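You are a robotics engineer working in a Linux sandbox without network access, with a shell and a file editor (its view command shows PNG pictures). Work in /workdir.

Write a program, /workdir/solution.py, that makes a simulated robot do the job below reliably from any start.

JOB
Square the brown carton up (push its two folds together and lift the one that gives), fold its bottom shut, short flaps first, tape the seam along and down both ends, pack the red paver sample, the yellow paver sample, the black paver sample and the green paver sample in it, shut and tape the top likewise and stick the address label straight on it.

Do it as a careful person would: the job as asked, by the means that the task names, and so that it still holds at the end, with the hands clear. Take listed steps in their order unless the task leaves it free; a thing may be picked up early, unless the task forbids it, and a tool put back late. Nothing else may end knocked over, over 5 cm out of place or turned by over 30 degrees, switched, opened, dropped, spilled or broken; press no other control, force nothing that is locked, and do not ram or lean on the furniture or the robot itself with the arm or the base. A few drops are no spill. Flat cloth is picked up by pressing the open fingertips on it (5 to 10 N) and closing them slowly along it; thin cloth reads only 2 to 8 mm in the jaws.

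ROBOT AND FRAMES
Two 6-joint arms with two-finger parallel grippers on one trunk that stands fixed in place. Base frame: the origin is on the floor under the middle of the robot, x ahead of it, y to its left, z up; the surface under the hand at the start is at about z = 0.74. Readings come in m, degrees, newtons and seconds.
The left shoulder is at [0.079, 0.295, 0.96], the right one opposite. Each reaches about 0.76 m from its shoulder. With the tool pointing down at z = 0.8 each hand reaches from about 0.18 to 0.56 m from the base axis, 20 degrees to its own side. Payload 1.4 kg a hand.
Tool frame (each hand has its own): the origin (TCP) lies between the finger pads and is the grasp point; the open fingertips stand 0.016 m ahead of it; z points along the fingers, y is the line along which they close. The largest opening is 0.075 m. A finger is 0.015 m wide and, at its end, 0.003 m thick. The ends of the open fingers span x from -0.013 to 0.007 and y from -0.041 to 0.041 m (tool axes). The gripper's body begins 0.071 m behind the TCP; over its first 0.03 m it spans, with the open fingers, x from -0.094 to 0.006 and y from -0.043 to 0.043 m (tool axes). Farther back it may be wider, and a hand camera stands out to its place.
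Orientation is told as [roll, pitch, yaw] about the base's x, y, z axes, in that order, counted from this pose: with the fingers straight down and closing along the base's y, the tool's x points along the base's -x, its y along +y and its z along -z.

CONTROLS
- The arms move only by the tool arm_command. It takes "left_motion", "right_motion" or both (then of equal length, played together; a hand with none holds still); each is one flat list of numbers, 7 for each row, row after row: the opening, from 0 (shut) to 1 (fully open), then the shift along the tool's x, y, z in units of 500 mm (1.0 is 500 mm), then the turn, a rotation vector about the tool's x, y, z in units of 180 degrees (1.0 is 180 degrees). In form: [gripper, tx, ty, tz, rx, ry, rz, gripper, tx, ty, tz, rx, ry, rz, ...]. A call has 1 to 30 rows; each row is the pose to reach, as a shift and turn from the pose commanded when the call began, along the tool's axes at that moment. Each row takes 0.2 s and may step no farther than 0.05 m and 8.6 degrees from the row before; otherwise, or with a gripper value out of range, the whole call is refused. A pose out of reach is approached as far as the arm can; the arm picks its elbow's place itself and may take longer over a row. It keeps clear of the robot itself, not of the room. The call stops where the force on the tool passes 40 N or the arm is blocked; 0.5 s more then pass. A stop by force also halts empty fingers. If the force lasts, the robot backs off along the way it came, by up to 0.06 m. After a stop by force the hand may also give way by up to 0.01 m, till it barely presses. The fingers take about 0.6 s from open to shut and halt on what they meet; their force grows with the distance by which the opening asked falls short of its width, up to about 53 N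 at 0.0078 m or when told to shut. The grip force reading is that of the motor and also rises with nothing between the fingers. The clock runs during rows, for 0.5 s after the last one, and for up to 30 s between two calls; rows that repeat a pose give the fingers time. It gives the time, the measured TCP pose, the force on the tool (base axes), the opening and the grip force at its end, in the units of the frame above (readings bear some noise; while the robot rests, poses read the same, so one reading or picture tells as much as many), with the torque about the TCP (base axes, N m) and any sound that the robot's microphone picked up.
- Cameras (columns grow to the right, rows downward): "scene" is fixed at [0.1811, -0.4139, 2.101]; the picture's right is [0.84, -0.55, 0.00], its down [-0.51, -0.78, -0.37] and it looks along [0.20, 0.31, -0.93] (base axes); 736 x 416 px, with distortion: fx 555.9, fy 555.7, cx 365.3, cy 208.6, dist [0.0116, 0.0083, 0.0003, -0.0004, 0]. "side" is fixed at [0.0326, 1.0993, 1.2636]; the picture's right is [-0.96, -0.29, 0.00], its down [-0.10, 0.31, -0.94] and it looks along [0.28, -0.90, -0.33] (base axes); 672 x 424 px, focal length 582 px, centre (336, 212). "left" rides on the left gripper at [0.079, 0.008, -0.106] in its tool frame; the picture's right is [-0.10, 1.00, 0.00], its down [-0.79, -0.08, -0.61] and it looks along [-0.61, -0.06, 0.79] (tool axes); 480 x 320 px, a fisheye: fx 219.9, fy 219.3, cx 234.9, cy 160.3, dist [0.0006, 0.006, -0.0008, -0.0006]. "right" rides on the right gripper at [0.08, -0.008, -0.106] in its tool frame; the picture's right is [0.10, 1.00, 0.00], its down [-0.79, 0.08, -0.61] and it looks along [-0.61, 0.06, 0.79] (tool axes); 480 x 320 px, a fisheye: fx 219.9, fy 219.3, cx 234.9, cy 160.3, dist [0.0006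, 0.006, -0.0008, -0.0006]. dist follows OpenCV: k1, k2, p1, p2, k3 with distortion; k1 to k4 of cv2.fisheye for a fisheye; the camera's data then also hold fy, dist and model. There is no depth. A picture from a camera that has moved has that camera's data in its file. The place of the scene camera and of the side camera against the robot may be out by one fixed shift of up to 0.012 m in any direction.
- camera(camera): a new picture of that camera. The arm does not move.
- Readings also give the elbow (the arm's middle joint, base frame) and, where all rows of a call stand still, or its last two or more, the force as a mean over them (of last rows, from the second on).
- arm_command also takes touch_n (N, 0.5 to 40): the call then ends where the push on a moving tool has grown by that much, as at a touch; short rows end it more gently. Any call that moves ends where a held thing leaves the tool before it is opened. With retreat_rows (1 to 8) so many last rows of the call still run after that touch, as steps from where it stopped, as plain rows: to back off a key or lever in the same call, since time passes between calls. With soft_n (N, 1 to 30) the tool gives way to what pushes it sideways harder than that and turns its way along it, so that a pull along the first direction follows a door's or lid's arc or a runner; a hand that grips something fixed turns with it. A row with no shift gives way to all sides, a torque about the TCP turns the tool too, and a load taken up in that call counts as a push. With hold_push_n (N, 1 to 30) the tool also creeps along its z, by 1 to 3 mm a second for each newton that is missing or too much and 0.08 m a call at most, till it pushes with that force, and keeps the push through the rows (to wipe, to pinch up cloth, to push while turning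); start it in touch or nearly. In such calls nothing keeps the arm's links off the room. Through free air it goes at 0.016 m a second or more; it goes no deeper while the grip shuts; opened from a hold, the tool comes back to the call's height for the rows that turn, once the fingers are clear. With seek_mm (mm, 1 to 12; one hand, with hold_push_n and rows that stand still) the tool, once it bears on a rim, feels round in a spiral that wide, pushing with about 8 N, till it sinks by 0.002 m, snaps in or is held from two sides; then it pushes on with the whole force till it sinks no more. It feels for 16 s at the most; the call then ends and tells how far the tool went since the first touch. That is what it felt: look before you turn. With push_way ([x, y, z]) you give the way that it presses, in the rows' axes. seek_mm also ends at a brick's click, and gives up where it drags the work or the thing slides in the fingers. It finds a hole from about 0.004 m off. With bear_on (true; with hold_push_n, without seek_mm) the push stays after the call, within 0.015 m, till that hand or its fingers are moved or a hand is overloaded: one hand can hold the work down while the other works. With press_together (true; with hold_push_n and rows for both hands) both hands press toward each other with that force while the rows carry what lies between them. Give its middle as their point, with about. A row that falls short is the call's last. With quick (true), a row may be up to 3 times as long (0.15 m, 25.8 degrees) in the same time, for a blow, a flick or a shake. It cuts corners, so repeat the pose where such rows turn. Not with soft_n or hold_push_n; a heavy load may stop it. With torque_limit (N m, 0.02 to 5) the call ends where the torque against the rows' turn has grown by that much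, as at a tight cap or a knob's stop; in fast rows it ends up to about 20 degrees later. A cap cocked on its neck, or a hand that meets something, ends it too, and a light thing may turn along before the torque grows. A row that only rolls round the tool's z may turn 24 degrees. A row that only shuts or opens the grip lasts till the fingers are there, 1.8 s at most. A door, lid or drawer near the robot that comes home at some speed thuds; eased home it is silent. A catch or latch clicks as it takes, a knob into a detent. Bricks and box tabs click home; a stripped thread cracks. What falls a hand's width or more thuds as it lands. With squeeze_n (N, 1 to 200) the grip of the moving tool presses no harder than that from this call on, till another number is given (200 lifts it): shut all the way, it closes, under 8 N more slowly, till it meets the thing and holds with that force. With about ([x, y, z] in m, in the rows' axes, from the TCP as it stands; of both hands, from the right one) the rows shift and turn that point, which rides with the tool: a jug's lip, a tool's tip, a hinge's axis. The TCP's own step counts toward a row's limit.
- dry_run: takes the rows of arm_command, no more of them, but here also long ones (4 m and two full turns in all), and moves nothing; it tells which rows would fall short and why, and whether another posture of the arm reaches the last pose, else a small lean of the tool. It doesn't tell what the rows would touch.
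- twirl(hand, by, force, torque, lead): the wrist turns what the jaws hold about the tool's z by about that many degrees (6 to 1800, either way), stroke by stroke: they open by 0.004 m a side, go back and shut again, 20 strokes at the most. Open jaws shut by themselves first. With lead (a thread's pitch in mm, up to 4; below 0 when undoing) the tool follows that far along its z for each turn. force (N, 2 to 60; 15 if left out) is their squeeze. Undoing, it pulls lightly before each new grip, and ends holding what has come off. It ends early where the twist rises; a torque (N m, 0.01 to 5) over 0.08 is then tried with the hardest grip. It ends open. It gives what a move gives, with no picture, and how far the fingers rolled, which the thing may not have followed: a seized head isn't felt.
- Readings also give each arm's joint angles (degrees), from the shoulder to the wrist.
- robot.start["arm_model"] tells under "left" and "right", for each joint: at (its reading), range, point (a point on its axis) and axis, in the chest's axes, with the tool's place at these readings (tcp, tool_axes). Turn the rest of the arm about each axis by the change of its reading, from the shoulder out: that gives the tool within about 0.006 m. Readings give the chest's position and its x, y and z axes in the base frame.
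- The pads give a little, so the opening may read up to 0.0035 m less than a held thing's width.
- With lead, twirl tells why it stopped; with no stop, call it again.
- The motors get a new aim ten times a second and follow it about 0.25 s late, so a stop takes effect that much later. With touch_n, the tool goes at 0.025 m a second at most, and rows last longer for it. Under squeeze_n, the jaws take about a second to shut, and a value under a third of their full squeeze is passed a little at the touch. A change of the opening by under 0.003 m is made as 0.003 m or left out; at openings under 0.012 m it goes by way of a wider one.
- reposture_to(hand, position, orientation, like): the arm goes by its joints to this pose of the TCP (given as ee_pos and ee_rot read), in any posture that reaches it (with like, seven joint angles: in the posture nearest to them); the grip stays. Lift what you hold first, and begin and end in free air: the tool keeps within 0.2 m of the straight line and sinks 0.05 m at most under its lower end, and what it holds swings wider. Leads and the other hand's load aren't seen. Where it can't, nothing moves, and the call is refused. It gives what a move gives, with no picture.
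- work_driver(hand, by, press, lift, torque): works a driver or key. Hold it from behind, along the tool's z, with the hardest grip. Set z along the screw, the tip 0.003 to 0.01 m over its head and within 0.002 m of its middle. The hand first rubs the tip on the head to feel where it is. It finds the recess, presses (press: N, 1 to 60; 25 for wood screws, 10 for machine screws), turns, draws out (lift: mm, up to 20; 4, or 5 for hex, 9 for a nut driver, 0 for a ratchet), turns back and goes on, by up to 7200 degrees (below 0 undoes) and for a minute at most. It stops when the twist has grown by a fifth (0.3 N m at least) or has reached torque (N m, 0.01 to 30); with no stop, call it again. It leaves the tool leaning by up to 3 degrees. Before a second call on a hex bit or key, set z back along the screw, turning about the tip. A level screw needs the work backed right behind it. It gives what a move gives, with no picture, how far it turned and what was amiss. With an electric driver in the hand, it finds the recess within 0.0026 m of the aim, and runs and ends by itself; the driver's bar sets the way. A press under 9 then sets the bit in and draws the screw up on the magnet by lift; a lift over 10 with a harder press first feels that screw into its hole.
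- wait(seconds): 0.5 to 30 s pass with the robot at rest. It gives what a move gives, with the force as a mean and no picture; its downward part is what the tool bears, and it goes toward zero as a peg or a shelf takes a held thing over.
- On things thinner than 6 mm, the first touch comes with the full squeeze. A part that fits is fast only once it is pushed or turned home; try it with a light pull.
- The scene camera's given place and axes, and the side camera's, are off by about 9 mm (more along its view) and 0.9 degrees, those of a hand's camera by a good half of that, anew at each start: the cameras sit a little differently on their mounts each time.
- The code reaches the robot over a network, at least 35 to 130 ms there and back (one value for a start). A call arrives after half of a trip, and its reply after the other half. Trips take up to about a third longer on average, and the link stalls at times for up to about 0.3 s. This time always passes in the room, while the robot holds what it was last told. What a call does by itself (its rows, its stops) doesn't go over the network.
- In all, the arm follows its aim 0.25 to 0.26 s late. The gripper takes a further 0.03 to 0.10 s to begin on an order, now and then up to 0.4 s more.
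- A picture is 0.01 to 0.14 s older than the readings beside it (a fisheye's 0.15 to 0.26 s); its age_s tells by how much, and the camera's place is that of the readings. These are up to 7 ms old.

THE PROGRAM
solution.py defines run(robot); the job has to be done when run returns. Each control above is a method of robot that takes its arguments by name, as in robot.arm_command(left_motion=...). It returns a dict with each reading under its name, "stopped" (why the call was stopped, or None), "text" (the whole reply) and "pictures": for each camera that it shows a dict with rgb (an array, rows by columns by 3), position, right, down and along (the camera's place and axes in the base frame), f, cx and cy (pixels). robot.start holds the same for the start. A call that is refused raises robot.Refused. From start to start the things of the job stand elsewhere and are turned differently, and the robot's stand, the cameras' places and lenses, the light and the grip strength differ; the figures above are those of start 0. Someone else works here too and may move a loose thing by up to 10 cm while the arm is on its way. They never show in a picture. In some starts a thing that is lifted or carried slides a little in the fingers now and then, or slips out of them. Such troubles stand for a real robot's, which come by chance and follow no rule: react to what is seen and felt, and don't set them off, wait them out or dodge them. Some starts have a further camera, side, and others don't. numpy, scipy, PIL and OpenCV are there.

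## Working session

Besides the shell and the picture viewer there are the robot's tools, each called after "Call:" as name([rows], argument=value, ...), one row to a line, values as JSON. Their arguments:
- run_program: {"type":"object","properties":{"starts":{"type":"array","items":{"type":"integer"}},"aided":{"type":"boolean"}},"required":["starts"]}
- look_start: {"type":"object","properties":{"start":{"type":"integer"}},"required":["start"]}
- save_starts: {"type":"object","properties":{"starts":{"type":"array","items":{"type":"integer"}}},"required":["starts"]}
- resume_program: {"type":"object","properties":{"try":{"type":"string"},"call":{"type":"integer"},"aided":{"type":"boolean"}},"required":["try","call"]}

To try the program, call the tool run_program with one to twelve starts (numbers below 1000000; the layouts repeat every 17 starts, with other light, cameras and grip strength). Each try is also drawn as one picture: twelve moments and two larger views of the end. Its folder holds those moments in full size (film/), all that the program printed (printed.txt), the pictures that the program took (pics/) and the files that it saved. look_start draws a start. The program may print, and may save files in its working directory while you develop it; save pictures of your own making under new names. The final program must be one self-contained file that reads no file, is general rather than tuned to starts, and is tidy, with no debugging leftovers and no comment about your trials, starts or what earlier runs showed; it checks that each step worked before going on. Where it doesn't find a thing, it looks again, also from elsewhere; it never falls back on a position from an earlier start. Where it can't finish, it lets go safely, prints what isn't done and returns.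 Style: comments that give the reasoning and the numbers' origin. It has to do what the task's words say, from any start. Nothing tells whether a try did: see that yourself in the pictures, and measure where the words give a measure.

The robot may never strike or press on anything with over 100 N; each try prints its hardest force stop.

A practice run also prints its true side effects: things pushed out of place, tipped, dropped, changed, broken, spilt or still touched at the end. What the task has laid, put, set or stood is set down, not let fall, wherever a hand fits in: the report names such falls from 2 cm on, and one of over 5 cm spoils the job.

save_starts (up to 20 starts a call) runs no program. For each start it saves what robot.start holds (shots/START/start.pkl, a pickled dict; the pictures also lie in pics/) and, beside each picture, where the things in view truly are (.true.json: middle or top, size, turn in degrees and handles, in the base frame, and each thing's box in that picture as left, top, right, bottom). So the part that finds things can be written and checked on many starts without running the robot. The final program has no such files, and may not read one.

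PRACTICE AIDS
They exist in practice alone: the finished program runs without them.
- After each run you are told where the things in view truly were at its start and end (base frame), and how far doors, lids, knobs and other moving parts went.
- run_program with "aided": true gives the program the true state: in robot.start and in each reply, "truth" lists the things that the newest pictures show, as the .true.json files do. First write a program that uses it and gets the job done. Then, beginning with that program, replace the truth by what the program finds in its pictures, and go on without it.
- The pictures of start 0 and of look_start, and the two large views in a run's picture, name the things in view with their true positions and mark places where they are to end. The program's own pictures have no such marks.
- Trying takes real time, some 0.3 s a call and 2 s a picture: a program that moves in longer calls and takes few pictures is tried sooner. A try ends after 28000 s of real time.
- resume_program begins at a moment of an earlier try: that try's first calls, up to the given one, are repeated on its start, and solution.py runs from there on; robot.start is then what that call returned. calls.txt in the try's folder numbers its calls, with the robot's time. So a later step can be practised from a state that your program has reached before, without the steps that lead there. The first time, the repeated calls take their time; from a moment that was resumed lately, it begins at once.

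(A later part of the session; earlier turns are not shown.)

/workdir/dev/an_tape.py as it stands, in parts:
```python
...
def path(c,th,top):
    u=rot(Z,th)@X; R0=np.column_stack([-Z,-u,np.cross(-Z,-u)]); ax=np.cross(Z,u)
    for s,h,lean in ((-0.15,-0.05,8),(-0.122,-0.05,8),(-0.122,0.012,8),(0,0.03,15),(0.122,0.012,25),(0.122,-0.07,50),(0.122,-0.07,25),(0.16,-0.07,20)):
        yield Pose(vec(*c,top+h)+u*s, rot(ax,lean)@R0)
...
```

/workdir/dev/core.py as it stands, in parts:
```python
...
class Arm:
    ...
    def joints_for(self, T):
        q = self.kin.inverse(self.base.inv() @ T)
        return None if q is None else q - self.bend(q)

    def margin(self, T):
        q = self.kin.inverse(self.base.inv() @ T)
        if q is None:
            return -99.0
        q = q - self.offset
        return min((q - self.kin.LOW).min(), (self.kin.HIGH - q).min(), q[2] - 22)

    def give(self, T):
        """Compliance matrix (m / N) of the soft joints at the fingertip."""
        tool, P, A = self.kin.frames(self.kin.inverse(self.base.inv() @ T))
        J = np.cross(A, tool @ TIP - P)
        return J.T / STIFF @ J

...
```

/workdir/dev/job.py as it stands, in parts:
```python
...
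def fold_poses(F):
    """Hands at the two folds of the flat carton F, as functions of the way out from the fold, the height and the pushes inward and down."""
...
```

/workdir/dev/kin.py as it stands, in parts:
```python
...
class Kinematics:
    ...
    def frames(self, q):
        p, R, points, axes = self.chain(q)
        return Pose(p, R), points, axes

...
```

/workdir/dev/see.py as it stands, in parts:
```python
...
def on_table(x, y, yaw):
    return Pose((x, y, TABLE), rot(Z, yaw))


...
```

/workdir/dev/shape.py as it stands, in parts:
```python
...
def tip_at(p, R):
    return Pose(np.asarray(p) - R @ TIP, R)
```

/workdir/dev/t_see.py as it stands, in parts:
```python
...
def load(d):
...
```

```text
truly, at the end (base frame, m): brown carton middle [0.476, -0.062, 0.79], turned -52.0 degrees; paver sample middle [0.485, -0.128, 0.765], turned -142.0 degrees; brown carton inside top [0.415, -0.11, 0.748], turned -52.0 degrees; paver sample middle [0.42, -0.179, 0.765], turned -143.0 degrees; paver sample middle [0.485, -0.131, 0.8], turned -142.0 degrees; paver sample middle [0.422, -0.186, 0.8], turned 38.0 degrees; address label middle [0.438, -0.09, 0.84], turned -142.0 degrees
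truly, parts that move: brown carton left wall turns from 90 (shut) to 0 (open) degrees: 2 at the start, 2 to 135 on the way, 87.6 at the end; brown carton left bottom flap turns from 90 (shut) to 0 (open) degrees: 0 at the start, 0 to 126.7 on the way, 89.7 at the end; brown carton front bottom flap turns from 90 (shut) to 0 (open) degrees: 0 at the start, -0.8 to 90.3 on the way, 90 at the end; brown carton left top flap turns from 90 (shut) to 0 (open) degrees: 0 at the start, 0 to 110.5 on the way, 90 at the end; brown carton front top flap turns from 90 (shut) to 0 (open) degrees: 0 at the start, -4.2 to 90.3 on the way, 90.3 at the end; brown carton back wall turns from 90 (shut) to 0 (open) degrees: 178 at the start, 45 to 178 on the way, 92.4 at the end; brown carton back bottom flap turns from 90 (shut) to 0 (open) degrees: 0 at the start, -20.8 to 90.3 on the way, 90 at the end; brown carton back top flap turns from 90 (shut) to 0 (open) degrees: 0 at the start, -2 to 90.3 on the way, 90.1 at the end
done to 16

start 95: the program ran to its end; ended at 271 s after 169 calls; force stops 4, the hardest at 40 N; side effects: none; picture: runs/082_start95/film.png
truly, at the start (base frame, m): brown carton middle [0.345, -0.13, 0.742], turned -76.0 degrees; paver sample middle [0.298, 0.094, 0.757], turned -58.0 degrees; brown carton inside top [0.304, -0.14, 0.818], turned -76.0 degrees; paver sample middle [0.438, 0.194, 0.757], turned -41.0 degrees; paver sample middle [0.427, 0.085, 0.757], turned 20.0 degrees; paver sample middle [0.404, 0.294, 0.757], turned 11.0 degrees; address label middle [0.533, 0.087, 0.815], turned -87.0 degrees; brown carton left wall middle [0.337, -0.095, 0.748], turned to 2.0 degrees (shut 90.0, open 0.0); brown carton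 left bottom flap middle [0.257, -0.115, 0.748], turned to 0.0 degrees (shut 90.0, open 0.0); brown carton left top flap middle [0.417, -0.076, 0.748], turned to 0.0 degrees (shut 90.0, open 0.0); brown carton front bottom flap middle [0.261, -0.15, 0.742], turned to 0.0 degrees (shut 90.0, open 0.0); brown carton front top flap middle [0.429, -0.109, 0.742], turned to 0.0 degrees (shut 90.0, open 0.0); brown carton back wall middle [0.38, -0.275, 0.751], turned to 178.0 degrees (shut 90.0, open 0.0); label feeder middle [0.559, 0.088, 0.777], turned -87.0 degrees; brown carton back bottom flap middle [0.296, -0.296, 0.751], turned to 0.0 degrees (shut 90.0, open 0.0); brown carton back top flap middle [0.464, -0.255, 0.751], turned to 0.0 degrees (shut 90.0, open 0.0)
truly, at the end (base frame, m): brown carton middle [0.355, -0.195, 0.742], turned -64.0 degrees; paver sample middle [0.298, 0.094, 0.757], turned -58.0 degrees; brown carton inside top [0.318, -0.213, 0.818], turned -64.0 degrees; paver sample middle [0.438, 0.194, 0.757], turned -41.0 degrees; paver sample middle [0.334, 0.225, 0.757], turned 55.0 degrees; paver sample middle [0.404, 0.294, 0.757], turned 11.0 degrees; address label middle [0.533, 0.087, 0.815], turned -87.0 degrees; brown carton right top flap middle [0.512, -0.324, 0.744], turned to -0.0 degrees (shut 90.0, open 0.0); brown carton right wall middle [0.438, -0.361, 0.744], turned to 2.0 degrees (shut 90.0, open 0.0); brown carton left top flap middle [0.414, -0.126, 0.748], turned to 0.4 degrees (shut 90.0, open 0.0); brown carton left wall middle [0.34, -0.163, 0.748], turned to 2.0 degrees (shut 90.0, open 0.0); brown carton back top flap middle [0.499, -0.291, 0.751], turned to 0.0 degrees (shut 90.0, open 0.0); brown carton back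 wall middle [0.422, -0.329, 0.751], turned to 178.0 degrees (shut 90.0, open 0.0); brown carton front top flap middle [0.433, -0.156, 0.742], turned to -0.0 degrees (shut 90.0, open 0.0); brown carton right bottom flap middle [0.364, -0.397, 0.744], turned to -0.0 degrees (shut 90.0, open 0.0); brown carton left bottom flap middle [0.266, -0.2, 0.748], turned to 0.4 degrees (shut 90.0, open 0.0)
truly, parts that move: brown carton left wall turns from 90 (shut) to 0 (open) degrees: 2 at the start, 2 to 2 on the way, 2 at the end; brown carton left bottom flap turns from 90 (shut) to 0 (open) degrees: 0 at the start, 0 to 0.4 on the way, 0.4 at the end; brown carton left top flap turns from 90 (shut) to 0 (open) degrees: 0 at the start, 0 to 0.4 on the way, 0.4 at the end; brown carton front bottom flap turns from 90 (shut) to 0 (open) degrees: 0 at the start, 0 to 0 on the way, 0 at the end; brown carton front top flap turns from 90 (shut) to 0 (open) degrees: 0 at the start, 0 to 0 on the way, -0 at the end; brown carton back wall turns from 90 (shut) to 0 (open) degrees: 178 at the start, 178 to 178 on the way, 178 at the end; brown carton back bottom flap turns from 90 (shut) to 0 (open) degrees: 0 at the start, 0 to 0 on the way, 0 at the end; brown carton back top flap turns from 90 (shut) to 0 (open) degrees: 0 at the start, 0 to 0 on the way, 0 at the end
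FAILED 2 square the carton up ['square_up:585', 'pop:539', 'slide_carton:523'] Failed('cannot slide the flat carton into reach')

start 98: the program ran to its end; ended at 1054 s after 567 calls; force stops 1, the hardest at 40 N; side effects: none; picture: runs/082_start98/film.png
truly, at the start (base frame, m): brown carton middle [0.4, -0.084, 0.742], turned -107.0 degrees; paver sample middle [0.291, 0.103, 0.757], turned -2.0 degrees; brown carton inside top [0.36, -0.072, 0.818], turned -107.0 degrees; paver sample middle [0.285, 0.258, 0.757], turned 114.0 degrees; paver sample middle [0.39, 0.111, 0.757], turned 134.0 degrees; paver sample middle [0.392, 0.269, 0.757], turned 55.0 degrees; address label middle [0.599, 0.132, 0.815], turned -91.0 degrees; brown carton left bottom flap middle [0.331, -0.027, 0.748], turned to 0.0 degrees (shut 90.0, open 0.0); brown carton front bottom flap middle [0.317, -0.06, 0.742], turned to 0.0 degrees (shut 90.0, open 0.0); brown carton left wall middle [0.41, -0.05, 0.748], turned to 2.0 degrees (shut 90.0, open 0.0); brown carton back bottom flap middle [0.275, -0.203, 0.751], turned to 0.0 degrees (shut 90.0, open 0.0); brown carton back wall middle [0.357, -0.228, 0.751], turned to 178.0 degrees (shut 90.0, open 0.0); brown carton left top flap middle [0.489, -0.074, 0.748], turned to 0.0 degrees (shut 90.0, open 0.0); brown carton front top flap middle [0.483, -0.109, 0.742], turned to 0.0 degrees (shut 90.0, open 0.0); brown carton right bottom flap middle [0.268, -0.238, 0.744], turned to -0.0 degrees (shut 90.0, open 0.0); brown carton back top flap middle [0.44, -0.252, 0.751], turned to 0.0 degrees (shut 90.0, open 0.0)
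truly, at the end (base frame, m): brown carton middle [0.48, -0.069, 0.79], turned -60.0 degrees; paver sample middle [0.483, -0.144, 0.765], turned 29.0 degrees; brown carton inside top [0.414, -0.107, 0.748], turned -60.0 degrees; paver sample middle [0.411, -0.185, 0.765], turned 30.0 degrees; paver sample middle [0.488, -0.146, 0.8], turned 30.0 degrees; paver sample middle [0.412, -0.185, 0.8], turned 31.0 degrees; address label middle [0.441, -0.096, 0.84], turned -151.0 degrees; red tape gun middle [0.468, -0.507, 0.769], turned 17.0 degrees
truly, parts that move: brown carton left bottom flap turns from 90 (shut) to 0 (open) degrees: 0 at the start, -0.3 to 122.7 on the way, 89.7 at the end; brown carton front bottom flap turns from 90 (shut) to 0 (open) degrees: 0 at the start, -0.7 to 90.3 on the way, 90 at the end; brown carton left wall turns from 90 (shut) to 0 (open) degrees: 2 at the start, 2 to 135 on the way, 87.6 at the end; brown carton back bottom flap turns from 90 (shut) to 0 (open) degrees: 0 at the start, -22.1 to 90.3 on the way, 90 at the end; brown carton back wall turns from 90 (shut) to 0 (open) degrees: 178 at the start, 45 to 178 on the way, 92.4 at the end; brown carton left top flap turns from 90 (shut) to 0 (open) degrees: 0 at the start, 0 to 108.6 on the way, 89.9 at the end; brown carton front top flap turns from 90 (shut) to 0 (open) degrees: 0 at the start, -3.3 to 90.3 on the way, 90.3 at the end; brown carton right bottom flap turns from 90 (shut) to 0 (open) degrees: -0 at the start, -0 to 118 on the way, 89.7 at the end
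done to 16

start 99: the program ran to its end; ended at 1189 s after 610 calls; force stops 3, the hardest at 40 N; side effects: none; picture: runs/082_start99/film.png
truly, at the start (base frame, m): brown carton middle [0.51, -0.175, 0.742], turned -90.0 degrees; paver sample middle [0.406, 0.196, 0.757], turned -22.0 degrees; brown carton inside top [0.468, -0.175, 0.818], turned -90.0 degrees; paver sample middle [0.446, 0.024, 0.757], turned 109.0 degrees; paver sample middle [0.675, -0.062, 0.757], turned 4.0 degrees; paver sample middle [0.542, 0.191, 0.757], turned 59.0 degrees; address label middle [0.63, 0.07, 0.815], turned -90.0 degrees; brown carton left bottom flap middle [0.428, -0.14, 0.748], turned to 0.0 degrees (shut 90.0, open 0.0); brown carton front bottom flap middle [0.424, -0.175, 0.742], turned to 0.0 degrees (shut 90.0, open 0.0); brown carton back bottom flap middle [0.424, -0.325, 0.751], turned to 0.0 degrees (shut 90.0, open 0.0); brown carton left wall middle [0.51, -0.14, 0.748], turned to 2.0 degrees (shut 90.0, open 0.0); brown carton right bottom flap middle [0.428, -0.36, 0.744], turned to -0.0 degrees (shut 90.0, open 0.0); brown carton back wall middle [0.51, -0.325, 0.751], turned to 178.0 degrees (shut 90.0, open 0.0); brown carton left top flap middle [0.592, -0.14, 0.748], turned to 0.0 degrees (shut 90.0, open 0.0); brown carton right wall middle [0.51, -0.36, 0.744], turned to 2.0 degrees (shut 90.0, open 0.0); brown carton front top flap middle [0.596, -0.175, 0.742], turned to 0.0 degrees (shut 90.0, open 0.0)
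truly, at the end (base frame, m): brown carton middle [0.48, -0.075, 0.79], turned -60.0 degrees; paver sample middle [0.48, -0.144, 0.765], turned -150.0 degrees; brown carton inside top [0.414, -0.113, 0.748], turned -60.0 degrees; paver sample middle [0.41, -0.189, 0.765], turned 31.0 degrees; paver sample middle [0.486, -0.154, 0.8], turned 32.0 degrees; paver sample middle [0.407, -0.184, 0.8], turned 31.0 degrees; address label middle [0.446, -0.108, 0.84], turned -149.0 degrees
truly, parts that move: brown carton left bottom flap turns from 90 (shut) to 0 (open) degrees: 0 at the start, -0.7 to 121.2 on the way, 89.7 at the end; brown carton front bottom flap turns from 90 (shut) to 0 (open) degrees: 0 at the start, -0.4 to 90.3 on the way, 90 at the end; brown carton back bottom flap turns from 90 (shut) to 0 (open) degrees: 0 at the start, -20.9 to 90.3 on the way, 90 at the end; brown carton left wall turns from 90 (shut) to 0 (open) degrees: 2 at the start, 2 to 135 on the way, 87.5 at the end; brown carton right bottom flap turns from 90 (shut) to 0 (open) degrees: -0 at the start, -0 to 113.7 on the way, 89.7 at the end; brown carton back wall turns from 90 (shut) to 0 (open) degrees: 178 at the start, 45 to 178 on the way, 92.5 at the end; brown carton left top flap turns from 90 (shut) to 0 (open) degrees: 0 at the start, 0 to 109.5 on the way, 90 at the end; brown carton right wall turns from 90 (shut) to 0 (open) degrees: 2 at the start, 2 to 135 on the way, 87.5 at the end
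done to 16

start 100: the program ran to its end; ended at 350 s after 191 calls; force stops 4, the hardest at 40 N; side effects: none; picture: runs/082_start100/film.png
truly, at the start (base frame, m): brown carton middle [0.391, -0.217, 0.742], turned -10.0 degrees; paver sample middle [0.422, 0.191, 0.757], turned 123.0 degrees; brown carton inside top [0.383, -0.259, 0.818], turned -10.0 degrees; paver sample middle [0.325, 0.116, 0.757], turned -87.0 degrees; paver sample middle [0.427, 0.004, 0.757], turned 9.0 degrees; paver sample middle [0.327, 0.028, 0.757], turned 153.0 degrees; address label middle [0.555, 0.025, 0.815], turned -66.0 degrees; brown carton left wall middle [0.356, -0.211, 0.748], turned to 2.0 degrees (shut 90.0, open 0.0); brown carton left bottom flap middle [0.342, -0.292, 0.748], turned to 0.0 degrees (shut 90.0, open 0.0); brown carton left top flap middle [0.371, -0.13, 0.748], turned to 0.0 degrees (shut 90.0, open 0.0); brown carton front bottom flap middle [0.376, -0.302, 0.742], turned to 0.0 degrees (shut 90.0, open 0.0); brown carton front top flap middle [0.406, -0.132, 0.742], turned to 0.0 degrees (shut 90.0, open 0.0); brown carton back wall middle [0.538, -0.244, 0.751], turned to 178.0 degrees (shut 90.0, open 0.0); brown carton back bottom flap middle [0.523, -0.329, 0.751], turned to 0.0 degrees (shut 90.0, open 0.0); brown carton back top flap middle [0.554, -0.159, 0.751], turned to 0.0 degrees (shut 90.0, open 0.0); brown carton right bottom flap middle [0.558, -0.331, 0.744], turned to -0.0 degrees (shut 90.0, open 0.0)
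truly, at the end (base frame, m): brown carton middle [0.379, -0.205, 0.742], turned -57.0 degrees; paver sample middle [0.42, 0.129, 0.757], turned 127.0 degrees; brown carton inside top [0.344, -0.228, 0.818], turned -57.0 degrees; paver sample middle [0.325, 0.116, 0.757], turned -87.0 degrees; paver sample middle [0.403, 0.275, 0.757], turned 123.0 degrees; paver sample middle [0.524, 0.258, 0.757], turned -125.0 degrees; address label middle [0.555, 0.025, 0.815], turned -66.0 degrees; brown carton left top flap middle [0.429, -0.131, 0.748], turned to 0.4 degrees (shut 90.0, open 0.0); brown carton right wall middle [0.481, -0.36, 0.744], turned to 2.0 degrees (shut 90.0, open 0.0); brown carton left wall middle [0.36, -0.176, 0.748], turned to 2.0 degrees (shut 90.0, open 0.0); brown carton back top flap middle [0.533, -0.283, 0.751], turned to 0.5 degrees (shut 90.0, open 0.0); brown carton back wall middle [0.461, -0.331, 0.751], turned to 178.0 degrees (shut 90.0, open 0.0); brown carton front top flap middle [0.451, -0.158, 0.742], turned to 0.0 degrees (shut 90.0, open 0.0); brown carton right bottom flap middle [0.412, -0.405, 0.744], turned to 0.1 degrees (shut 90.0, open 0.0); brown carton left bottom flap middle [0.291, -0.221, 0.748], turned to 0.0 degrees (shut 90.0, open 0.0); brown carton back bottom flap middle [0.389, -0.378, 0.751], turned to 0.0 degrees (shut 90.0, open 0.0)
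truly, parts that move: brown carton left wall turns from 90 (shut) to 0 (open) degrees: 2 at the start, 2 to 2 on the way, 2 at the end; brown carton left bottom flap turns from 90 (shut) to 0 (open) degrees: 0 at the start, 0 to 0 on the way, 0 at the end; brown carton left top flap turns from 90 (shut) to 0 (open) degrees: 0 at the start, 0 to 0.4 on the way, 0.4 at the end; brown carton front bottom flap turns from 90 (shut) to 0 (open) degrees: 0 at the start, 0 to 0.2 on the way, 0.2 at the end; brown carton front top flap turns from 90 (shut) to 0 (open) degrees: 0 at the start, 0 to 0 on the way, 0 at the end; brown carton back wall turns from 90 (shut) to 0 (open) degrees: 178 at the start, 178 to 178 on the way, 178 at the end; brown carton back bottom flap turns from 90 (shut) to 0 (open) degrees: 0 at the start, 0 to 0 on the way, 0 at the end; brown carton back top flap turns from 90 (shut) to 0 (open) degrees: 0 at the start, 0 to 0.5 on the way, 0.5 at the end
FAILED 2 square the carton up ['square_up:585', 'pop:539', 'slide_carton:523'] Failed('cannot slide the flat carton into reach')

start 101: the program ran to its end; ended at 461 s after 246 calls; force stops 1, the hardest at 40 N; side effects: none; picture: runs/082_start101/film.png
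truly, at the start (base frame, m): brown carton middle [0.488, -0.191, 0.742], turned -121.0 degrees; paver sample middle [0.301, -0.005, 0.757], turned -38.0 degrees; brown carton inside top [0.452, -0.169, 0.818], turned -121.0 degrees; paver sample middle [0.319, 0.214, 0.757], turned 101.0 degrees; paver sample middle [0.422, 0.014, 0.757], turned 20.0 degrees; paver sample middle [0.412, 0.211, 0.757], turned 171.0 degrees; address label middle [0.563, 0.047, 0.815], turned -116.0 degrees; brown carton back bottom flap middle [0.337, -0.275, 0.751], turned to 0.0 degrees (shut 90.0, open 0.0); brown carton front bottom flap middle [0.414, -0.146, 0.742], turned to 0.0 degrees (shut 90.0, open 0.0); brown carton left bottom flap middle [0.435, -0.118, 0.748], turned to 0.0 degrees (shut 90.0, open 0.0); brown carton right bottom flap middle [0.322, -0.307, 0.744], turned to -0.0 degrees (shut 90.0, open 0.0); label feeder middle [0.587, 0.036, 0.777], turned -116.0 degrees; brown carton back wall middle [0.411, -0.319, 0.751], turned to 178.0 degrees (shut 90.0, open 0.0); brown carton left wall middle [0.506, -0.16, 0.748], turned to 2.0 degrees (shut 90.0, open 0.0); brown carton back top flap middle [0.485, -0.364, 0.751], turned to 0.0 degrees (shut 90.0, open 0.0); brown carton front top flap middle [0.562, -0.235, 0.742], turned to 0.0 degrees (shut 90.0, open 0.0)
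truly, at the end (base frame, m): brown carton middle [0.416, -0.132, 0.742], turned -71.0 degrees; paver sample middle [0.525, 0.218, 0.757], turned 124.0 degrees; brown carton inside top [0.376, -0.146, 0.819], turned -71.0 degrees; paver sample middle [0.319, 0.214, 0.757], turned 101.0 degrees; paver sample middle [0.424, 0.318, 0.757], turned 57.0 degrees; paver sample middle [0.412, 0.211, 0.757], turned 171.0 degrees; address label middle [0.563, 0.047, 0.815], turned -116.0 degrees; brown carton left wall middle [0.405, -0.099, 0.748], turned to 2.0 degrees (shut 90.0, open 0.0); brown carton left bottom flap middle [0.327, -0.127, 0.748], turned to 0.3 degrees (shut 90.0, open 0.0); brown carton left top flap middle [0.482, -0.072, 0.748], turned to 0.3 degrees (shut 90.0, open 0.0); brown carton front bottom flap middle [0.335, -0.161, 0.742], turned to 0.0 degrees (shut 90.0, open 0.0); brown carton front top flap middle [0.498, -0.104, 0.742], turned to -0.0 degrees (shut 90.0, open 0.0); brown carton right wall middle [0.477, -0.307, 0.744], turned to 2.0 degrees (shut 90.0, open 0.0); brown carton right bottom flap middle [0.4, -0.334, 0.744], turned to -0.0 degrees (shut 90.0, open 0.0); brown carton back wall middle [0.466, -0.274, 0.751], turned to 178.0 degrees (shut 90.0, open 0.0); brown carton back bottom flap middle [0.384, -0.302, 0.751], turned to 0.4 degrees (shut 90.0, open 0.0)
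truly, parts that move: brown carton back bottom flap turns from 90 (shut) to 0 (open) degrees: 0 at the start, 0 to 0.6 on the way, 0.4 at the end; brown carton front bottom flap turns from 90 (shut) to 0 (open) degrees: 0 at the start, -0.1 to 0.3 on the way, 0 at the end; brown carton left bottom flap turns from 90 (shut) to 0 (open) degrees: 0 at the start, 0 to 0.4 on the way, 0.3 at the end; brown carton right bottom flap turns from 90 (shut) to 0 (open) degrees: -0 at the start, -0.2 to 0.1 on the way, -0 at the end; brown carton back wall turns from 90 (shut) to 0 (open) degrees: 178 at the start, 171 to 178 on the way, 178 at the end; brown carton left wall turns from 90 (shut) to 0 (open) degrees: 2 at the start, 2 to 9 on the way, 2 at the end; brown carton back top flap turns from 90 (shut) to 0 (open) degrees: 0 at the start, -0.2 to 0.6 on the way, -0.2 at the end; brown carton front top flap turns from 90 (shut) to 0 (open) degrees: 0 at the start, -0.1 to 0.1 on the way, -0 at the end
FAILED 2 square the carton up ['square_up:593'] Failed('the carton does not stay open')
```

```bash
cd /workdir; python dev/show.py 082_start85 "STEP 2" 200 | grep -v "SEE carton\|ODD" | cut -c1-200 | head -75
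```

```text
/workdir/runs/082_start85
[94|168] === STEP 2 square the carton up
[97|182] slide_carton:511 l e[-2 1 1] F[-1 1 0]
[99|188] slide_carton:511 r e[1 3 6] F[-2 1 2]
[103|195] slide_carton:516 l e[-12 -1 -3] F[-5 2 4] r e[2 -2 -2] F[6 2 1]
[104|197] slide_carton:520 l e[-1 2 -7] F[1 -3 -2] r e[5 -2 9] F[1 0 2]
[105|199] slide_carton:521 l e[0 2 -7] F[0 -1 -1] r e[-2 -1 -6] F[0 1 -1]
[108|207] pop:541 l e[-4 2 -8] F[2 -1 -2]
[109|211] pop:541 r e[-4 1 -7] F[0 0 -2]
[113|215] pop:553 l e[-9 19 -3] F[-2 9 14] r e[-2 -7 -1] F[0 -4 3]
[114|218] pop:555 l e[-4 11 -2] F[-8 21 16] r e[-18 29 -10] F[6 -17 -2]
[115|224] pop:556 l e[-4 13 -2] F[-5 7 9] r e[35 -60 34] F[3 -13 6]
[116|227] pop:557 l e[-4 13 -2] F[-4 7 9] r e[-1 0 1] F[0 0 0]
[117|229] pop:558 l e[-3 13 -2] F[-4 6 9] r e[-2 2 -7] F[2 0 -1]
[119|229] FIT see_tube:529 guess (.436 -.170 -77) got (.433 -.148 -77) [4.] share .99 true (.454 -.231 -78) ([.438, -.157, .742], -78.0, 0)
[119|229] FIT see_tube:529 guess (.436 -.170 -77) got (.433 -.148 -77) [4.] share .99 true (.454 -.231 -78) ([.438, -.157, .742], -78.0, 0)
[119|229] FIT see_tube:529 guess (.436 -.152 -77) got (.435 -.146 -77) [3.] share .99 true (.454 -.231 -78) ([.438, -.157, .742], -78.0, 0)
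[120|232] square_up:587 l e[-3 1 -6] F[0 -1 -2]
[122|242] slide_carton:511 l e[2 -1 6] F[-1 0 1]
[123|245] slide_carton:511 r e[2 -1 2] F[-1 1 0]
[127|248] slide_carton:516 l e[0 0 0] F[1 -1 0] r e[0 0 0] F[-6 2 2] STOP stopped in row 7 (left hand): the force on the tool passed its limit at 40 N (the readings
[128|250] slide_carton:521 l e[-1 2 -6] F[1 0 -2] r e[-5 1 -17] F[0 0 0]
[131|258] pop:541 l e[-5 3 -7] F[2 0 -2]
[133|262] pop:541 r e[-4 1 -10] F[2 0 -1]
[138|267] pop:553 l e[-11 18 -3] F[-3 11 15] r e[-2 -7 -1] F[-1 -4 2]
[139|270] pop:555 l e[-6 10 -1] F[-6 19 17] r e[-18 28 -9] F[5 -17 0]
[140|277] pop:556 l e[-5 13 -2] F[-5 8 8] r e[38 -59 35] F[3 -13 7]
[141|280] pop:557 l e[-5 12 -1] F[-3 7 8] r e[0 0 1] F[0 0 1]
[142|282] pop:558 l e[-5 12 -2] F[-4 7 8] r e[-1 2 -6] F[2 -1 0]
[144|282] FIT see_tube:529 guess (.425 -.152 -76) got (.423 -.129 -76) [4.] share .98 true (.446 -.212 -76) ([.427, -.139, .742], -76.0, 0)
[144|282] FIT see_tube:529 guess (.425 -.152 -76) got (.423 -.129 -76) [4.] share .98 true (.446 -.212 -76) ([.427, -.139, .742], -76.0, 0)
[144|282] FIT see_tube:529 guess (.428 -.132 -76) got (.423 -.129 -76) [4.] share .99 true (.446 -.212 -76) ([.427, -.139, .742], -76.0, 0)
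[145|285] square_up:587 l e[-3 1 -5] F[1 0 -1]
[148|296] slide_carton:511 l e[1 0 7] F[-2 3 1]
[149|300] slide_carton:511 r e[1 -2 1] F[-6 2 0]
[153|304] slide_carton:516 l e[-3 4 -4] F[-8 8 4] r e[3 -10 2] F[-2 4 3]
[154|306] slide_carton:520 l e[3 3 -7] F[1 -2 -1] r e[3 -3 6] F[3 0 1]
[155|308] slide_carton:521 l e[4 4 -10] F[3 -5 -2] r e[-5 0 -12] F[-4 2 -1]
[157|316] pop:541 l e[-4 2 -9] F[4 -1 -2]
[158|319] pop:541 r e[-3 1 -7] F[1 0 -1]
[162|323] pop:553 l e[-6 18 -3] F[-1 8 13] r e[-3 -7 -1] F[0 -5 4]
[163|326] pop:555 l e[-4 11 -2] F[-4 20 15] r e[-18 31 -10] F[5 -16 -1]
[164|332] pop:556 l e[-2 14 -2] F[-4 7 8] r e[30 -63 32] F[2 -12 6]
[165|335] pop:557 l e[-2 12 -2] F[-3 6 6] r e[0 0 1] F[0 -1 0]
[166|337] pop:558 l e[-2 12 -2] F[-3 6 8] r e[-1 2 -6] F[3 -1 0]
[168|337] FIT see_tube:529 guess (.451 -.172 -82) got (.451 -.149 -81) [1.] share .99 true (.467 -.233 -81) ([.455, -.159, .743], -81.0, 1)
[168|337] FIT see_tube:529 guess (.451 -.172 -82) got (.451 -.149 -81) [1.] share .99 true (.467 -.233 -81) ([.455, -.159, .743], -81.0, 1)
[168|337] FIT see_tube:529 guess (.452 -.152 -82) got (.452 -.149 -81) [3.] share .99 true (.467 -.233 -81) ([.455, -.159, .743], -81.0, 1)
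[169|340] square_up:587 l e[-4 1 -7] F[3 -1 -2]
[171|346] slide_carton:511 l e[-4 4 -11] F[1 -1 -1]
[172|348] slide_carton:511 r e[-3 1 1] F[-2 2 0]
[176|352] slide_carton:516 l e[-11 -17 9] F[-1 1 2] r e[-10 12 -2] F[-1 2 2]
[177|354] slide_carton:520 l e[-1 -3 0] F[1 0 -2] r e[2 0 6] F[-3 2 1]
[178|355] slide_carton:521 l e[-2 0 -3] F[0 0 -2] r e[-1 2 -4] F[0 -1 -1]
[180|360] slide_carton:511 l e[-4 4 -11] F[1 0 -3]
[181|365] slide_carton:511 r e[-6 1 -9] F[0 0 -4]
[185|369] slide_carton:516 l e[-6 -4 1] F[-2 4 3] r e[1 -3 1] F[1 -4 2]
[186|371] slide_carton:520 l e[-4 2 -7] F[0 0 -2] r e[0 1 -3] F[2 0 0]
[187|372] slide_carton:521 l e[-2 0 -4] F[0 0 -2] r e[-1 2 -4] F[1 0 -2]
[189|375] pop:541 l e[2 -1 6] F[-2 1 1]
[190|381] pop:541 r e[1 0 4] F[0 1 0]
[194|385] pop:553 l e[-5 18 -4] F[0 7 15] r e[-3 -6 -1] F[0 -5 3]
[195|388] pop:555 l e[-3 11 -2] F[-4 20 15] r e[-19 31 -10] F[6 -16 -1]
[196|395] pop:556 l e[-2 14 -2] F[-1 6 8] r e[32 -62 32] F[4 -13 6]
[197|397] pop:557 l e[-1 13 -2] F[-1 6 7] r e[0 0 2] F[-2 2 0]
[198|400] pop:558 l e[-1 13 -2] F[-1 6 8] r e[-1 2 -8] F[6 -2 2]
[200|400] FIT see_tube:529 guess (.453 -.165 -80) got (.454 -.142 -80) [2.] share .99 true (.471 -.226 -80) ([.457, -.152, .742], -8.0, 0)
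[200|400] FIT see_tube:529 guess (.453 -.165 -80) got (.454 -.142 -80) [2.] share .99 true (.471 -.226 -80) ([.457, -.152, .742], -8.0, 0)
[200|400] FIT see_tube:529 guess (.456 -.148 -80) got (.454 -.141 -79) [.] share .99 true (.471 -.226 -80) ([.457, -.152, .742], -8.0, 0)
[201|402] square_up:587 l e[-4 1 -8] F[0 0 -1]
[203|408] slide_carton:511 l e[-4 3 -8] F[1 0 -2]
[204|413] slide_carton:511 r e[-4 -1 -6] F[0 -1 -1]
[208|417] slide_carton:516 l e[-5 -3 0] F[-2 4 3] r e[-5 -7 -2] F[0 -3 2]
[209|419] slide_carton:520 l e[-5 2 -7] F[1 -1 -2] r e[-1 1 -5] F[2 0 -1]
[210|420] slide_carton:521 l e[-3 1 -4] F[0 1 -2] r e[-1 2 -4] F[0 0 -3]
```

```bash
cd /workdir; for s in 86 87 88 89 90 92 98 99 101; do echo == $s; python dev/show.py 082_start$s "STEP 2" 200 | sed '/STEP 3/,$d' | grep "pop:55[0-9]" | cut -c1-160 | awk 'NR<=9'; done
```

```text
== 86
[121|208] pop:553 l e[-9 18 0] F[-4 12 18] r e[1 -8 1] F[4 -5 3]
[122|211] pop:555 l e[-7 16 2] F[-8 20 19] r e[-17 28 -10] F[10 -14 -1]
[123|217] pop:556 l e[-8 18 1] F[-4 9 13] r e[50 -50 37] F[5 -10 5]
[124|220] pop:557 l e[-8 17 2] F[-3 10 12] w0.1 r e[1 0 2] F[-3 1 0]
[125|222] pop:558 l e[-8 17 2] F[-3 9 12] w0.1 r e[-1 0 -3] F[2 -1 1]
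[144|249] pop:553 l e[-10 16 1] F[-4 10 19] r e[0 -5 1] F[-2 -3 3]
[145|252] pop:555 l e[-8 14 3] F[-8 22 19] r e[-18 27 -10] F[9 -16 1]
[146|258] pop:556 l e[-9 17 1] F[-4 10 13] r e[48 -52 37] F[5 -11 6]
[147|260] pop:557 l e[-9 16 2] F[-3 10 12] w0.1 r e[0 0 1] F[-3 1 0]
== 87
[123|228] pop:553 l e[-5 17 0] F[-2 9 16] r e[0 -7 1] F[3 -5 3]
[124|231] pop:555 l e[-6 13 1] F[-5 21 16] r e[-17 29 -10] F[6 -15 0]
[125|238] pop:556 l e[-5 16 1] F[-3 9 10] r e[-2 1 3] F[-3 -1 1]
[126|240] pop:557 l e[-5 16 1] F[-1 6 10] r e[1 0 2] F[0 -1 0]
[127|242] pop:558 l e[-5 16 1] F[0 8 9] r e[0 2 -7] F[2 0 -1]
== 88
[148|279] pop:553 l e[-12 18 -2] F[-6 12 20] r e[-2 -4 -1] F[0 -3 2]
[149|282] pop:555 l e[-3 8 -1] F[-10 19 15] r e[-17 21 -8] F[9 -15 0]
[150|288] pop:556 l e[-4 10 -1] F[-4 7 8] r e[10 -1 2] F[1 -2 1]
[151|291] pop:557 l e[-4 10 -1] F[-4 7 10] r e[2 -1 1] F[2 -2 1]
[152|293] pop:558 l e[-3 9 -1] F[-4 6 10] r e[1 1 -3] F[-1 0 -1]
== 89
[92|171] pop:553 l e[-7 16 -3] F[-5 10 16] r e[0 -5 0] F[1 -4 1]
[93|174] pop:555 l e[-3 10 -2] F[-8 20 16] r e[-22 26 -8] F[7 -16 0]
[94|181] pop:556 l e[-2 11 -2] F[-2 5 7] r e[-1 -1 5] F[-2 -1 1]
[95|184] pop:557 l e[-2 11 -2] F[-2 5 7] r e[-1 1 2] F[-5 0 -1]
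[96|186] pop:558 l e[-2 11 -2] F[-3 4 6] r e[-1 0 -7] F[2 0 -1]
== 90
[108|186] pop:553 l e[-3 16 -1] F[-2 8 14] r e[-1 -4 1] F[-2 -3 3]
[109|189] pop:555 l e[-1 8 1] F[-7 22 15] r e[-16 28 -7] F[3 -18 0]
[110|195] pop:556 l e[0 11 0] F[-2 5 8] r e[1 0 6] F[1 -1 2]
[111|198] pop:557 l e[0 11 0] F[-2 6 7] r e[1 0 3] F[0 0 1]
[112|200] pop:558 l e[0 11 0] F[-1 5 6] r e[-1 1 -5] F[5 -2 0]
== 92
[110|200] pop:553 l e[-2 15 1] F[0 8 13] r e[2 -5 2] F[1 -4 3]
[111|203] pop:555 l e[-2 12 2] F[-2 21 16] r e[-12 25 -5] F[4 -18 1]
[112|209] pop:556 l e[-2 15 2] F[-1 6 10] r e[1 0 5] F[0 -2 1]
[113|212] pop:557 l e[-2 14 2] F[0 7 9] r e[1 0 2] F[-2 2 0]
[114|214] pop:558 l e[-2 14 2] F[-2 6 8] r e[-1 0 -2] F[1 0 0]
== 98
[120|211] pop:553 l e[-3 14 -2] F[-3 10 16] r e[0 -4 -1] F[0 -4 1]
[121|214] pop:555 l e[-3 11 0] F[-6 23 16] r e[-19 26 -7] F[9 -18 0]
[122|221] pop:556 l e[-3 14 0] F[-3 8 9] r e[3 1 5] F[2 0 2]
[123|223] pop:557 l e[-3 13 0] F[-3 6 8] r e[-1 -1 1] F[0 0 0]
[124|226] pop:558 l e[-3 13 0] F[-4 6 7] r e[-1 2 -6] F[1 0 -1]
== 99
[175|328] pop:553 l e[-6 18 -1] F[-1 9 15] r e[-2 -4 -1] F[0 -4 4]
[176|331] pop:555 l e[-7 14 0] F[-6 23 16] r e[-15 33 -11] F[7 -16 -1]
[177|337] pop:556 l e[-6 17 0] F[-4 8 10] r e[6 0 10] F[-4 0 2]
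[178|340] pop:557 l e[-6 17 0] F[-4 7 8] w0.1 r e[1 2 2] F[-5 2 0]
[179|342] pop:558 l e[-6 16 0] F[-3 6 8] w0.1 r e[0 1 -4] F[-1 1 0]
== 101
[122|233] pop:553 l e[-12 16 2] F[-6 12 21] r e[-1 -6 -2] F[2 -4 2]
[123|236] pop:555 l e[-10 13 4] F[-7 19 20] r e[-18 27 -13] F[8 -15 -2]
[124|242] pop:556 l e[-11 15 2] F[-6 11 15] r e[51 -48 35] F[6 -12 6]
[125|244] pop:557 l e[-11 14 3] F[-5 11 15] r e[3 0 2] F[-2 1 -2]
[126|246] pop:558 l e[-11 14 3] F[-6 11 15] r e[2 1 4] F[3 -1 2]
[136|256] pop:553 l e[-11 17 2] F[-6 11 23] r e[0 -5 -2] F[4 -4 3]
[137|259] pop:555 l e[-10 15 3] F[-12 22 23] r e[-21 27 -10] F[9 -15 -1]
[138|265] pop:556 l e[-11 17 2] F[-4 10 17] r e[51 -46 36] F[6 -10 6]
[139|268] pop:557 l e[-11 16 3] F[-3 11 15] r e[4 0 2] F[1 0 0]
```

```bash
cd /workdir; grep -h -o "stopped in row[^;]*row's line[^;]*" runs/*/trace.txt | sort | uniq -c | sort -k1nr | head -12; grep -h -o "stopped in row[^;]*blocked[^;]*" runs/*/trace.txt | wc -l; python dev/show.py 082_start86 "STEP 2" 200 | sed '/STEP 3/,$d' | grep "pop:55[356]\|see_tube" | cut -c1-160; python dev/show.py 082_start101 "STEP 2" 200 | grep "pop:55[356]" | cut -c1-160
```

```text
27
[121|208] pop:553 l e[-9 18 0] F[-4 12 18] r e[1 -8 1] F[4 -5 3]
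[122|211] pop:555 l e[-7 16 2] F[-8 20 19] r e[-17 28 -10] F[10 -14 -1]
[123|217] pop:556 l e[-8 18 1] F[-4 9 13] r e[50 -50 37] F[5 -10 5]
[127|222] FIT see_tube:529 guess (.446 -.177 -71) got (.444 -.153 -70) [4.] share .99 true (.473 -.228 -71) ([.447, -.157, .742], -71.0, 0)
[127|222] FIT see_tube:529 guess (.446 -.177 -71) got (.444 -.153 -70) [4.] share .99 true (.473 -.228 -71) ([.447, -.157, .742], -71.0, 0)
[127|222] FIT see_tube:529 guess (.448 -.156 -71) got (.445 -.154 -70) [4.] share .99 true (.473 -.228 -71) ([.447, -.157, .742], -71.0, 0)
[144|249] pop:553 l e[-10 16 1] F[-4 10 19] r e[0 -5 1] F[-2 -3 3]
[145|252] pop:555 l e[-8 14 3] F[-8 22 19] r e[-18 27 -10] F[9 -16 1]
[146|258] pop:556 l e[-9 17 1] F[-4 10 13] r e[48 -52 37] F[5 -11 6]
[150|263] FIT see_tube:529 guess (.439 -.146 -70) got (.436 -.123 -69) [4.] share .99 true (.465 -.199 -70) ([.439, -.128, .742], -7.0, 0)
[150|263] FIT see_tube:529 guess (.439 -.146 -70) got (.436 -.123 -69) [4.] share .99 true (.465 -.199 -70) ([.439, -.128, .742], -7.0, 0)
[150|263] FIT see_tube:529 guess (.440 -.128 -70) got (.437 -.124 -70) [4.] share .99 true (.465 -.199 -70) ([.439, -.128, .742], -7.0, 0)
[167|291] pop:553 l e[-9 16 1] F[-2 11 18] r e[0 -4 1] F[-1 -2 3]
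[168|294] pop:555 l e[-8 14 2] F[-8 22 21] r e[-19 26 -10] F[8 -15 -1]
[169|300] pop:556 l e[-9 16 1] F[-3 11 14] r e[45 -55 35] F[4 -13 6]
[173|305] FIT see_tube:529 guess (.431 -.114 -70) got (.427 -.092 -70) [4.] share .99 true (.456 -.167 -70) ([.43, -.096, .742], -7.0, 0)
[173|305] FIT see_tube:529 guess (.431 -.114 -70) got (.427 -.092 -70) [4.] share .99 true (.456 -.167 -70) ([.43, -.096, .742], -7.0, 0)
[173|305] FIT see_tube:529 guess (.428 -.096 -70) got (.427 -.091 -70) [4.] share .99 true (.456 -.167 -70) ([.43, -.096, .742], -7.0, 0)
[212|379] pop:553 l e[-6 18 1] F[-4 12 18] r e[0 -4 1] F[-2 -1 6]
[213|382] pop:555 l e[-5 14 3] F[-7 23 19] r e[-21 28 -9] F[6 -16 -1]
[214|388] pop:556 l e[-5 17 2] F[-4 10 13] r e[0 -4 2] F[0 -2 2]
[218|393] FIT see_tube:529 guess (.429 -.118 -74) got (.428 -.099 -75) [28.] share .99 true (.447 -.166 -75) ([.43, -.1, .742], -75.0, 0)
[218|393] FIT see_tube:529 guess (.429 -.118 -74) got (.428 -.099 -75) [28.] share .99 true (.447 -.166 -75) ([.43, -.1, .742], -75.0, 0)
[218|393] FIT see_tube:529 guess (.424 -.108 -79) got (.428 -.098 -75) [28.] share .99 true (.447 -.166 -75) ([.43, -.1, .742], -75.0, 0)
[227|418] FIT see_tube:529 guess (.428 -.098 -75) got (.426 -.069 -75) [83.] share .99 true None None
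[227|418] FIT see_tube:529 guess (.428 -.098 -75) got (.426 -.069 -75) [83.] share .99 true None None
[227|418] FIT see_tube:529 guess (.384 -.072 -75) got (.426 -.069 -75) [83.] share .99 true None None |  lw82
[122|233] pop:553 l e[-12 16 2] F[-6 12 21] r e[-1 -6 -2] F[2 -4 2]
[123|236] pop:555 l e[-10 13 4] F[-7 19 20] r e[-18 27 -13] F[8 -15 -2]
[124|242] pop:556 l e[-11 15 2] F[-6 11 15] r e[51 -48 35] F[6 -12 6]
[136|256] pop:553 l e[-11 17 2] F[-6 11 23] r e[0 -5 -2] F[4 -4 3]
[137|259] pop:555 l e[-10 15 3] F[-12 22 23] r e[-21 27 -10] F[9 -15 -1]
[138|265] pop:556 l e[-11 17 2] F[-4 10 17] r e[51 -46 36] F[6 -10 6]
[150|280] pop:553 l e[-10 20 2] F[-8 14 24] r e[1 -9 -2] F[3 -6 3]
[151|283] pop:555 l e[-8 18 3] F[-12 25 25] r e[-24 29 -14] F[7 -13 -1]
[152|289] pop:556 l e[-10 21 2] F[-5 12 19] r e[50 -44 33] F[5 -10 4]
[175|336] pop:553 l e[-10 17 2] F[-4 10 19] r e[-1 -7 -2] F[-1 -5 2]
[176|338] pop:555 l e[-9 14 3] F[-9 23 20] r e[-18 29 -10] F[5 -12 0]
[177|345] pop:556 l e[-9 17 2] F[-3 10 14] r e[47 -52 35] F[3 -12 6]
[198|376] pop:553 l e[-9 19 2] F[-4 11 21] r e[-1 -7 -2] F[1 -4 2]
[199|379] pop:555 l e[-9 17 3] F[-8 23 23] r e[-21 30 -13] F[6 -13 -1]
[200|386] pop:556 l e[-9 20 2] F[-2 11 15] r e[48 -48 33] F[5 -11 5]
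[212|401] pop:553 l e[-9 19 2] F[-5 12 21] r e[0 -10 -2] F[1 -5 2]
[213|403] pop:555 l e[-9 16 3] F[-7 24 23] r e[-21 30 -13] F[9 -15 -1]
[214|410] pop:556 l e[-9 19 2] F[-3 12 16] r e[49 -47 34] F[5 -11 5]
[235|444] pop:553 l e[-11 18 2] F[-6 13 22] r e[-1 -6 -2] F[1 -4 2]
[236|446] pop:555 l e[-10 16 4] F[-12 26 24] r e[-21 30 -9] F[5 -14 -1]
[237|452] pop:556 l e[-11 19 2] F[-3 10 16] r e[45 -50 33] F[2 -12 5]
```

```bash
cd /workdir/dev; cat > d_pop2.py <<'EOF'
import sys, pickle; sys.path.insert(0, '/workdir/dev')
from job import *
j = pickle.load(open('/workdir/runs/082_start85/ck_crash.pkl', 'rb'))[1]
L, R = j.rig.arms
for f in ((0.45, -0.16, -78), (0.40, -0.16, -78), (0.36, -0.16, -78), (0.40, -0.16, -60), (0.40, -0.16, -90), (0.40, -0.10, -78)):
    F = on_table(*f); print(f)
    left, right = fold_poses(F)
    print('  L give', np.linalg.norm(L.give(left(0)) @ F.R[:, 0]) * 1000, 'R', np.linalg.norm(R.give(right(0)) @ F.R[:, 0]) * 1000)
    for lean in (0, 10, 25):
      print('   lean', lean, end=': ')
      for dip in (35, 45, 55, 68, 80, 90):
        T = F @ tip_at((0.265, 0, 0.003), rot(Y, lean) @ aim(90, dip))
        if R.margin(T) > 0: print(dip, '%.1f(%d)' % (np.linalg.norm(R.give(T) @ F.R[:, 0]) * 1000, R.margin(T)), end='  ')
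      print()
T, P, A = R.kin.frames(R.joints_for(right(0)))
J = np.cross(A, T @ TIP - P); print(J @ F.R[:, 0], np.linalg.norm(J, axis=1))
EOF
python d_pop2.py
```

```text
(0.45, -0.16, -78)
  L give 6.110459536468459 R 7.348284653105292
   lean 0: 35 7.8(47)  45 7.8(55)  55 7.7(65)  68 7.3(67)  80 6.9(48)  90 6.6(30)  
   lean 10: 35 7.8(48)  45 7.9(53)  55 7.8(59)  68 7.5(58)  80 7.1(38)  90 6.7(18)  
   lean 25: 35 7.5(37)  45 7.5(41)  55 7.4(46)  68 7.1(41)  80 6.7(18)  
(0.4, -0.16, -78)
  L give 6.3546670720806615 R 7.279834540269496
   lean 0: 35 7.7(36)  45 7.8(43)  55 7.7(52)  68 7.3(65)  80 6.8(56)  90 6.4(41)  
   lean 10: 35 7.8(42)  45 7.9(49)  55 7.8(57)  68 7.5(64)  80 7.0(47)  90 6.6(32)  
   lean 25: 35 7.3(35)  45 7.4(40)  55 7.3(45)  68 7.1(48)  80 6.7(30)  90 6.3(14)  
(0.36, -0.16, -78)
  L give 6.640541123566997 R 7.327666642226072
   lean 0: 35 7.8(29)  45 7.9(35)  55 7.7(43)  68 7.3(55)  80 6.8(62)  90 6.3(48)  
   lean 10: 35 7.8(34)  45 7.9(41)  55 7.9(50)  68 7.5(62)  80 7.0(52)  90 6.5(39)  
   lean 25: 35 7.3(32)  45 7.4(38)  55 7.4(45)  68 7.1(52)  80 6.7(36)  90 6.3(23)  
(0.4, -0.16, -60)
  L give 8.467505966793059 R 8.3224140636815
   lean 0: 35 8.5(44)  45 8.7(52)  55 8.7(60)  68 8.3(59)  80 7.8(42)  90 7.2(25)  
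   lean 10: 35 8.2(38)  45 8.4(46)  55 8.4(53)  68 8.2(45)  80 7.6(27)  
   lean 25: 35 7.4(30)  45 7.5(37)  55 7.5(42)  68 7.2(18)  
(0.4, -0.16, -90)
  L give 5.279522952429861 R 6.297979021114562
   lean 0: 35 6.8(21)  45 6.8(28)  55 6.6(37)  68 6.3(50)  80 6.0(64)  90 5.7(49)  
   lean 10: 35 7.1(25)  45 7.1(33)  55 7.0(42)  68 6.7(56)  80 6.3(57)  90 5.9(43)  
   lean 25: 35 7.0(32)  45 7.0(41)  55 6.9(47)  68 6.6(54)  80 6.2(45)  90 5.9(31)  
(0.4, -0.1, -78)
  L give 5.63153664495491 R 6.4995365589861835
   lean 0: 35 6.9(29)  45 6.9(36)  55 6.8(46)  68 6.5(60)  80 6.2(59)  90 5.9(44)  
   lean 10: 35 7.2(33)  45 7.2(41)  55 7.1(51)  68 6.8(65)  80 6.4(52)  90 6.1(37)  
   lean 25: 35 7.1(40)  45 7.1(43)  55 7.0(47)  68 6.7(54)  80 6.3(39)  90 6.0(23)  
[-0.37535879 -0.08812269 -0.17786206 -0.10345974  0.1666865  -0.04099018] [0.40440232 0.43925705 0.48994023 0.25688038 0.18095534 0.041     ]
```

```bash
cd /workdir; grep -h -o "stopped in row[^;]*blocked[^;]*;[^;]*;" runs/*/trace.txt | sed 's/row [0-9]* /row N /' | sort | uniq -c | sort -k1nr | head -30 | cut -c1-260
```

```text
(no output)
```

```bash
cd /workdir; grep -h -o "stop[^;]*block.\{0,200\}" runs/*/trace.txt | sed 's/row [0-9]* /row N /' | cut -c1-260 | head -30; grep -l "block" runs/*/trace.txt | tr '\n' ' '
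```

```text
stopped in row N (left hand): the arm was blocked (hand on something outside); the commanded pose is now the measured one
stopped in row N (right hand): the arm was blocked (forearm on something outside); the commanded pose is now the measured one
stopped in row N (right hand): the arm was blocked (hand on something outside); the commanded pose is now the measured one
stopped in row N (right hand): the arm was blocked; the commanded pose is now the measured one
stopped in row N (right hand): the arm was blocked; the commanded pose is now the measured one
stopped in row N (right hand): the arm was blocked; the commanded pose is now the measured one
stopped in row N (right hand): the arm was blocked; the commanded pose is now the measured one
stopped in row N (right hand): the arm was blocked; the commanded pose is now the measured one
stopped in row N (right hand): the arm was blocked; the commanded pose is now the measured one
stopped in row N (right hand): the arm was blocked; the commanded pose is now the measured one
stopped in row N (left hand): the arm was blocked; the commanded pose is now the measured one
stopped in row N (left hand): the arm was blocked (hand on something outside); the commanded pose is now the measured one
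stopped in row N (left hand): the arm was blocked (hand on something outside); the commanded pose is now the measured one
stopped in row N (left hand): the arm was blocked (hand on something outside); the commanded pose is now the measured one
stopped in row N (left hand): the arm was blocked; the commanded pose is now the measured one
stopped in row N (left hand): the arm was blocked; the commanded pose is now the measured one
stopped in row N (left hand): the arm was blocked; the commanded pose is now the measured one
stopped in row N (left hand): the arm was blocked (hand on something outside); the commanded pose is now the measured one
stopped in row N (left hand): the arm was blocked; the commanded pose is now the measured one
stopped in row N (left hand): the arm was blocked (hand on something outside); the commanded pose is now the measured one
stopped in row N (right hand): the arm was blocked; the commanded pose is now the measured one
stopped in row N (right hand): the arm was blocked; the commanded pose is now the measured one
stopped in row N (right hand): the arm was blocked; the commanded pose is now the measured one
stopped in row N (right hand): the arm was blocked; the commanded pose is now the measured one
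stopped in row N (right hand): the arm was blocked; the commanded pose is now the measured one
stopped in row N (right hand): the arm was blocked; the commanded pose is now the measured one
stopped in row N (right hand): the arm was blocked; the commanded pose is now the measured one
runs/052_start9/trace.txt runs/069_start40/trace.txt runs/073_start66/trace.txt runs/075_start52/trace.txt runs/075_start58/trace.txt runs/075_start60/trace.txt runs/075_start62/trace.txt runs/075_start64/trace.txt runs/075_start67/trace.txt 
```

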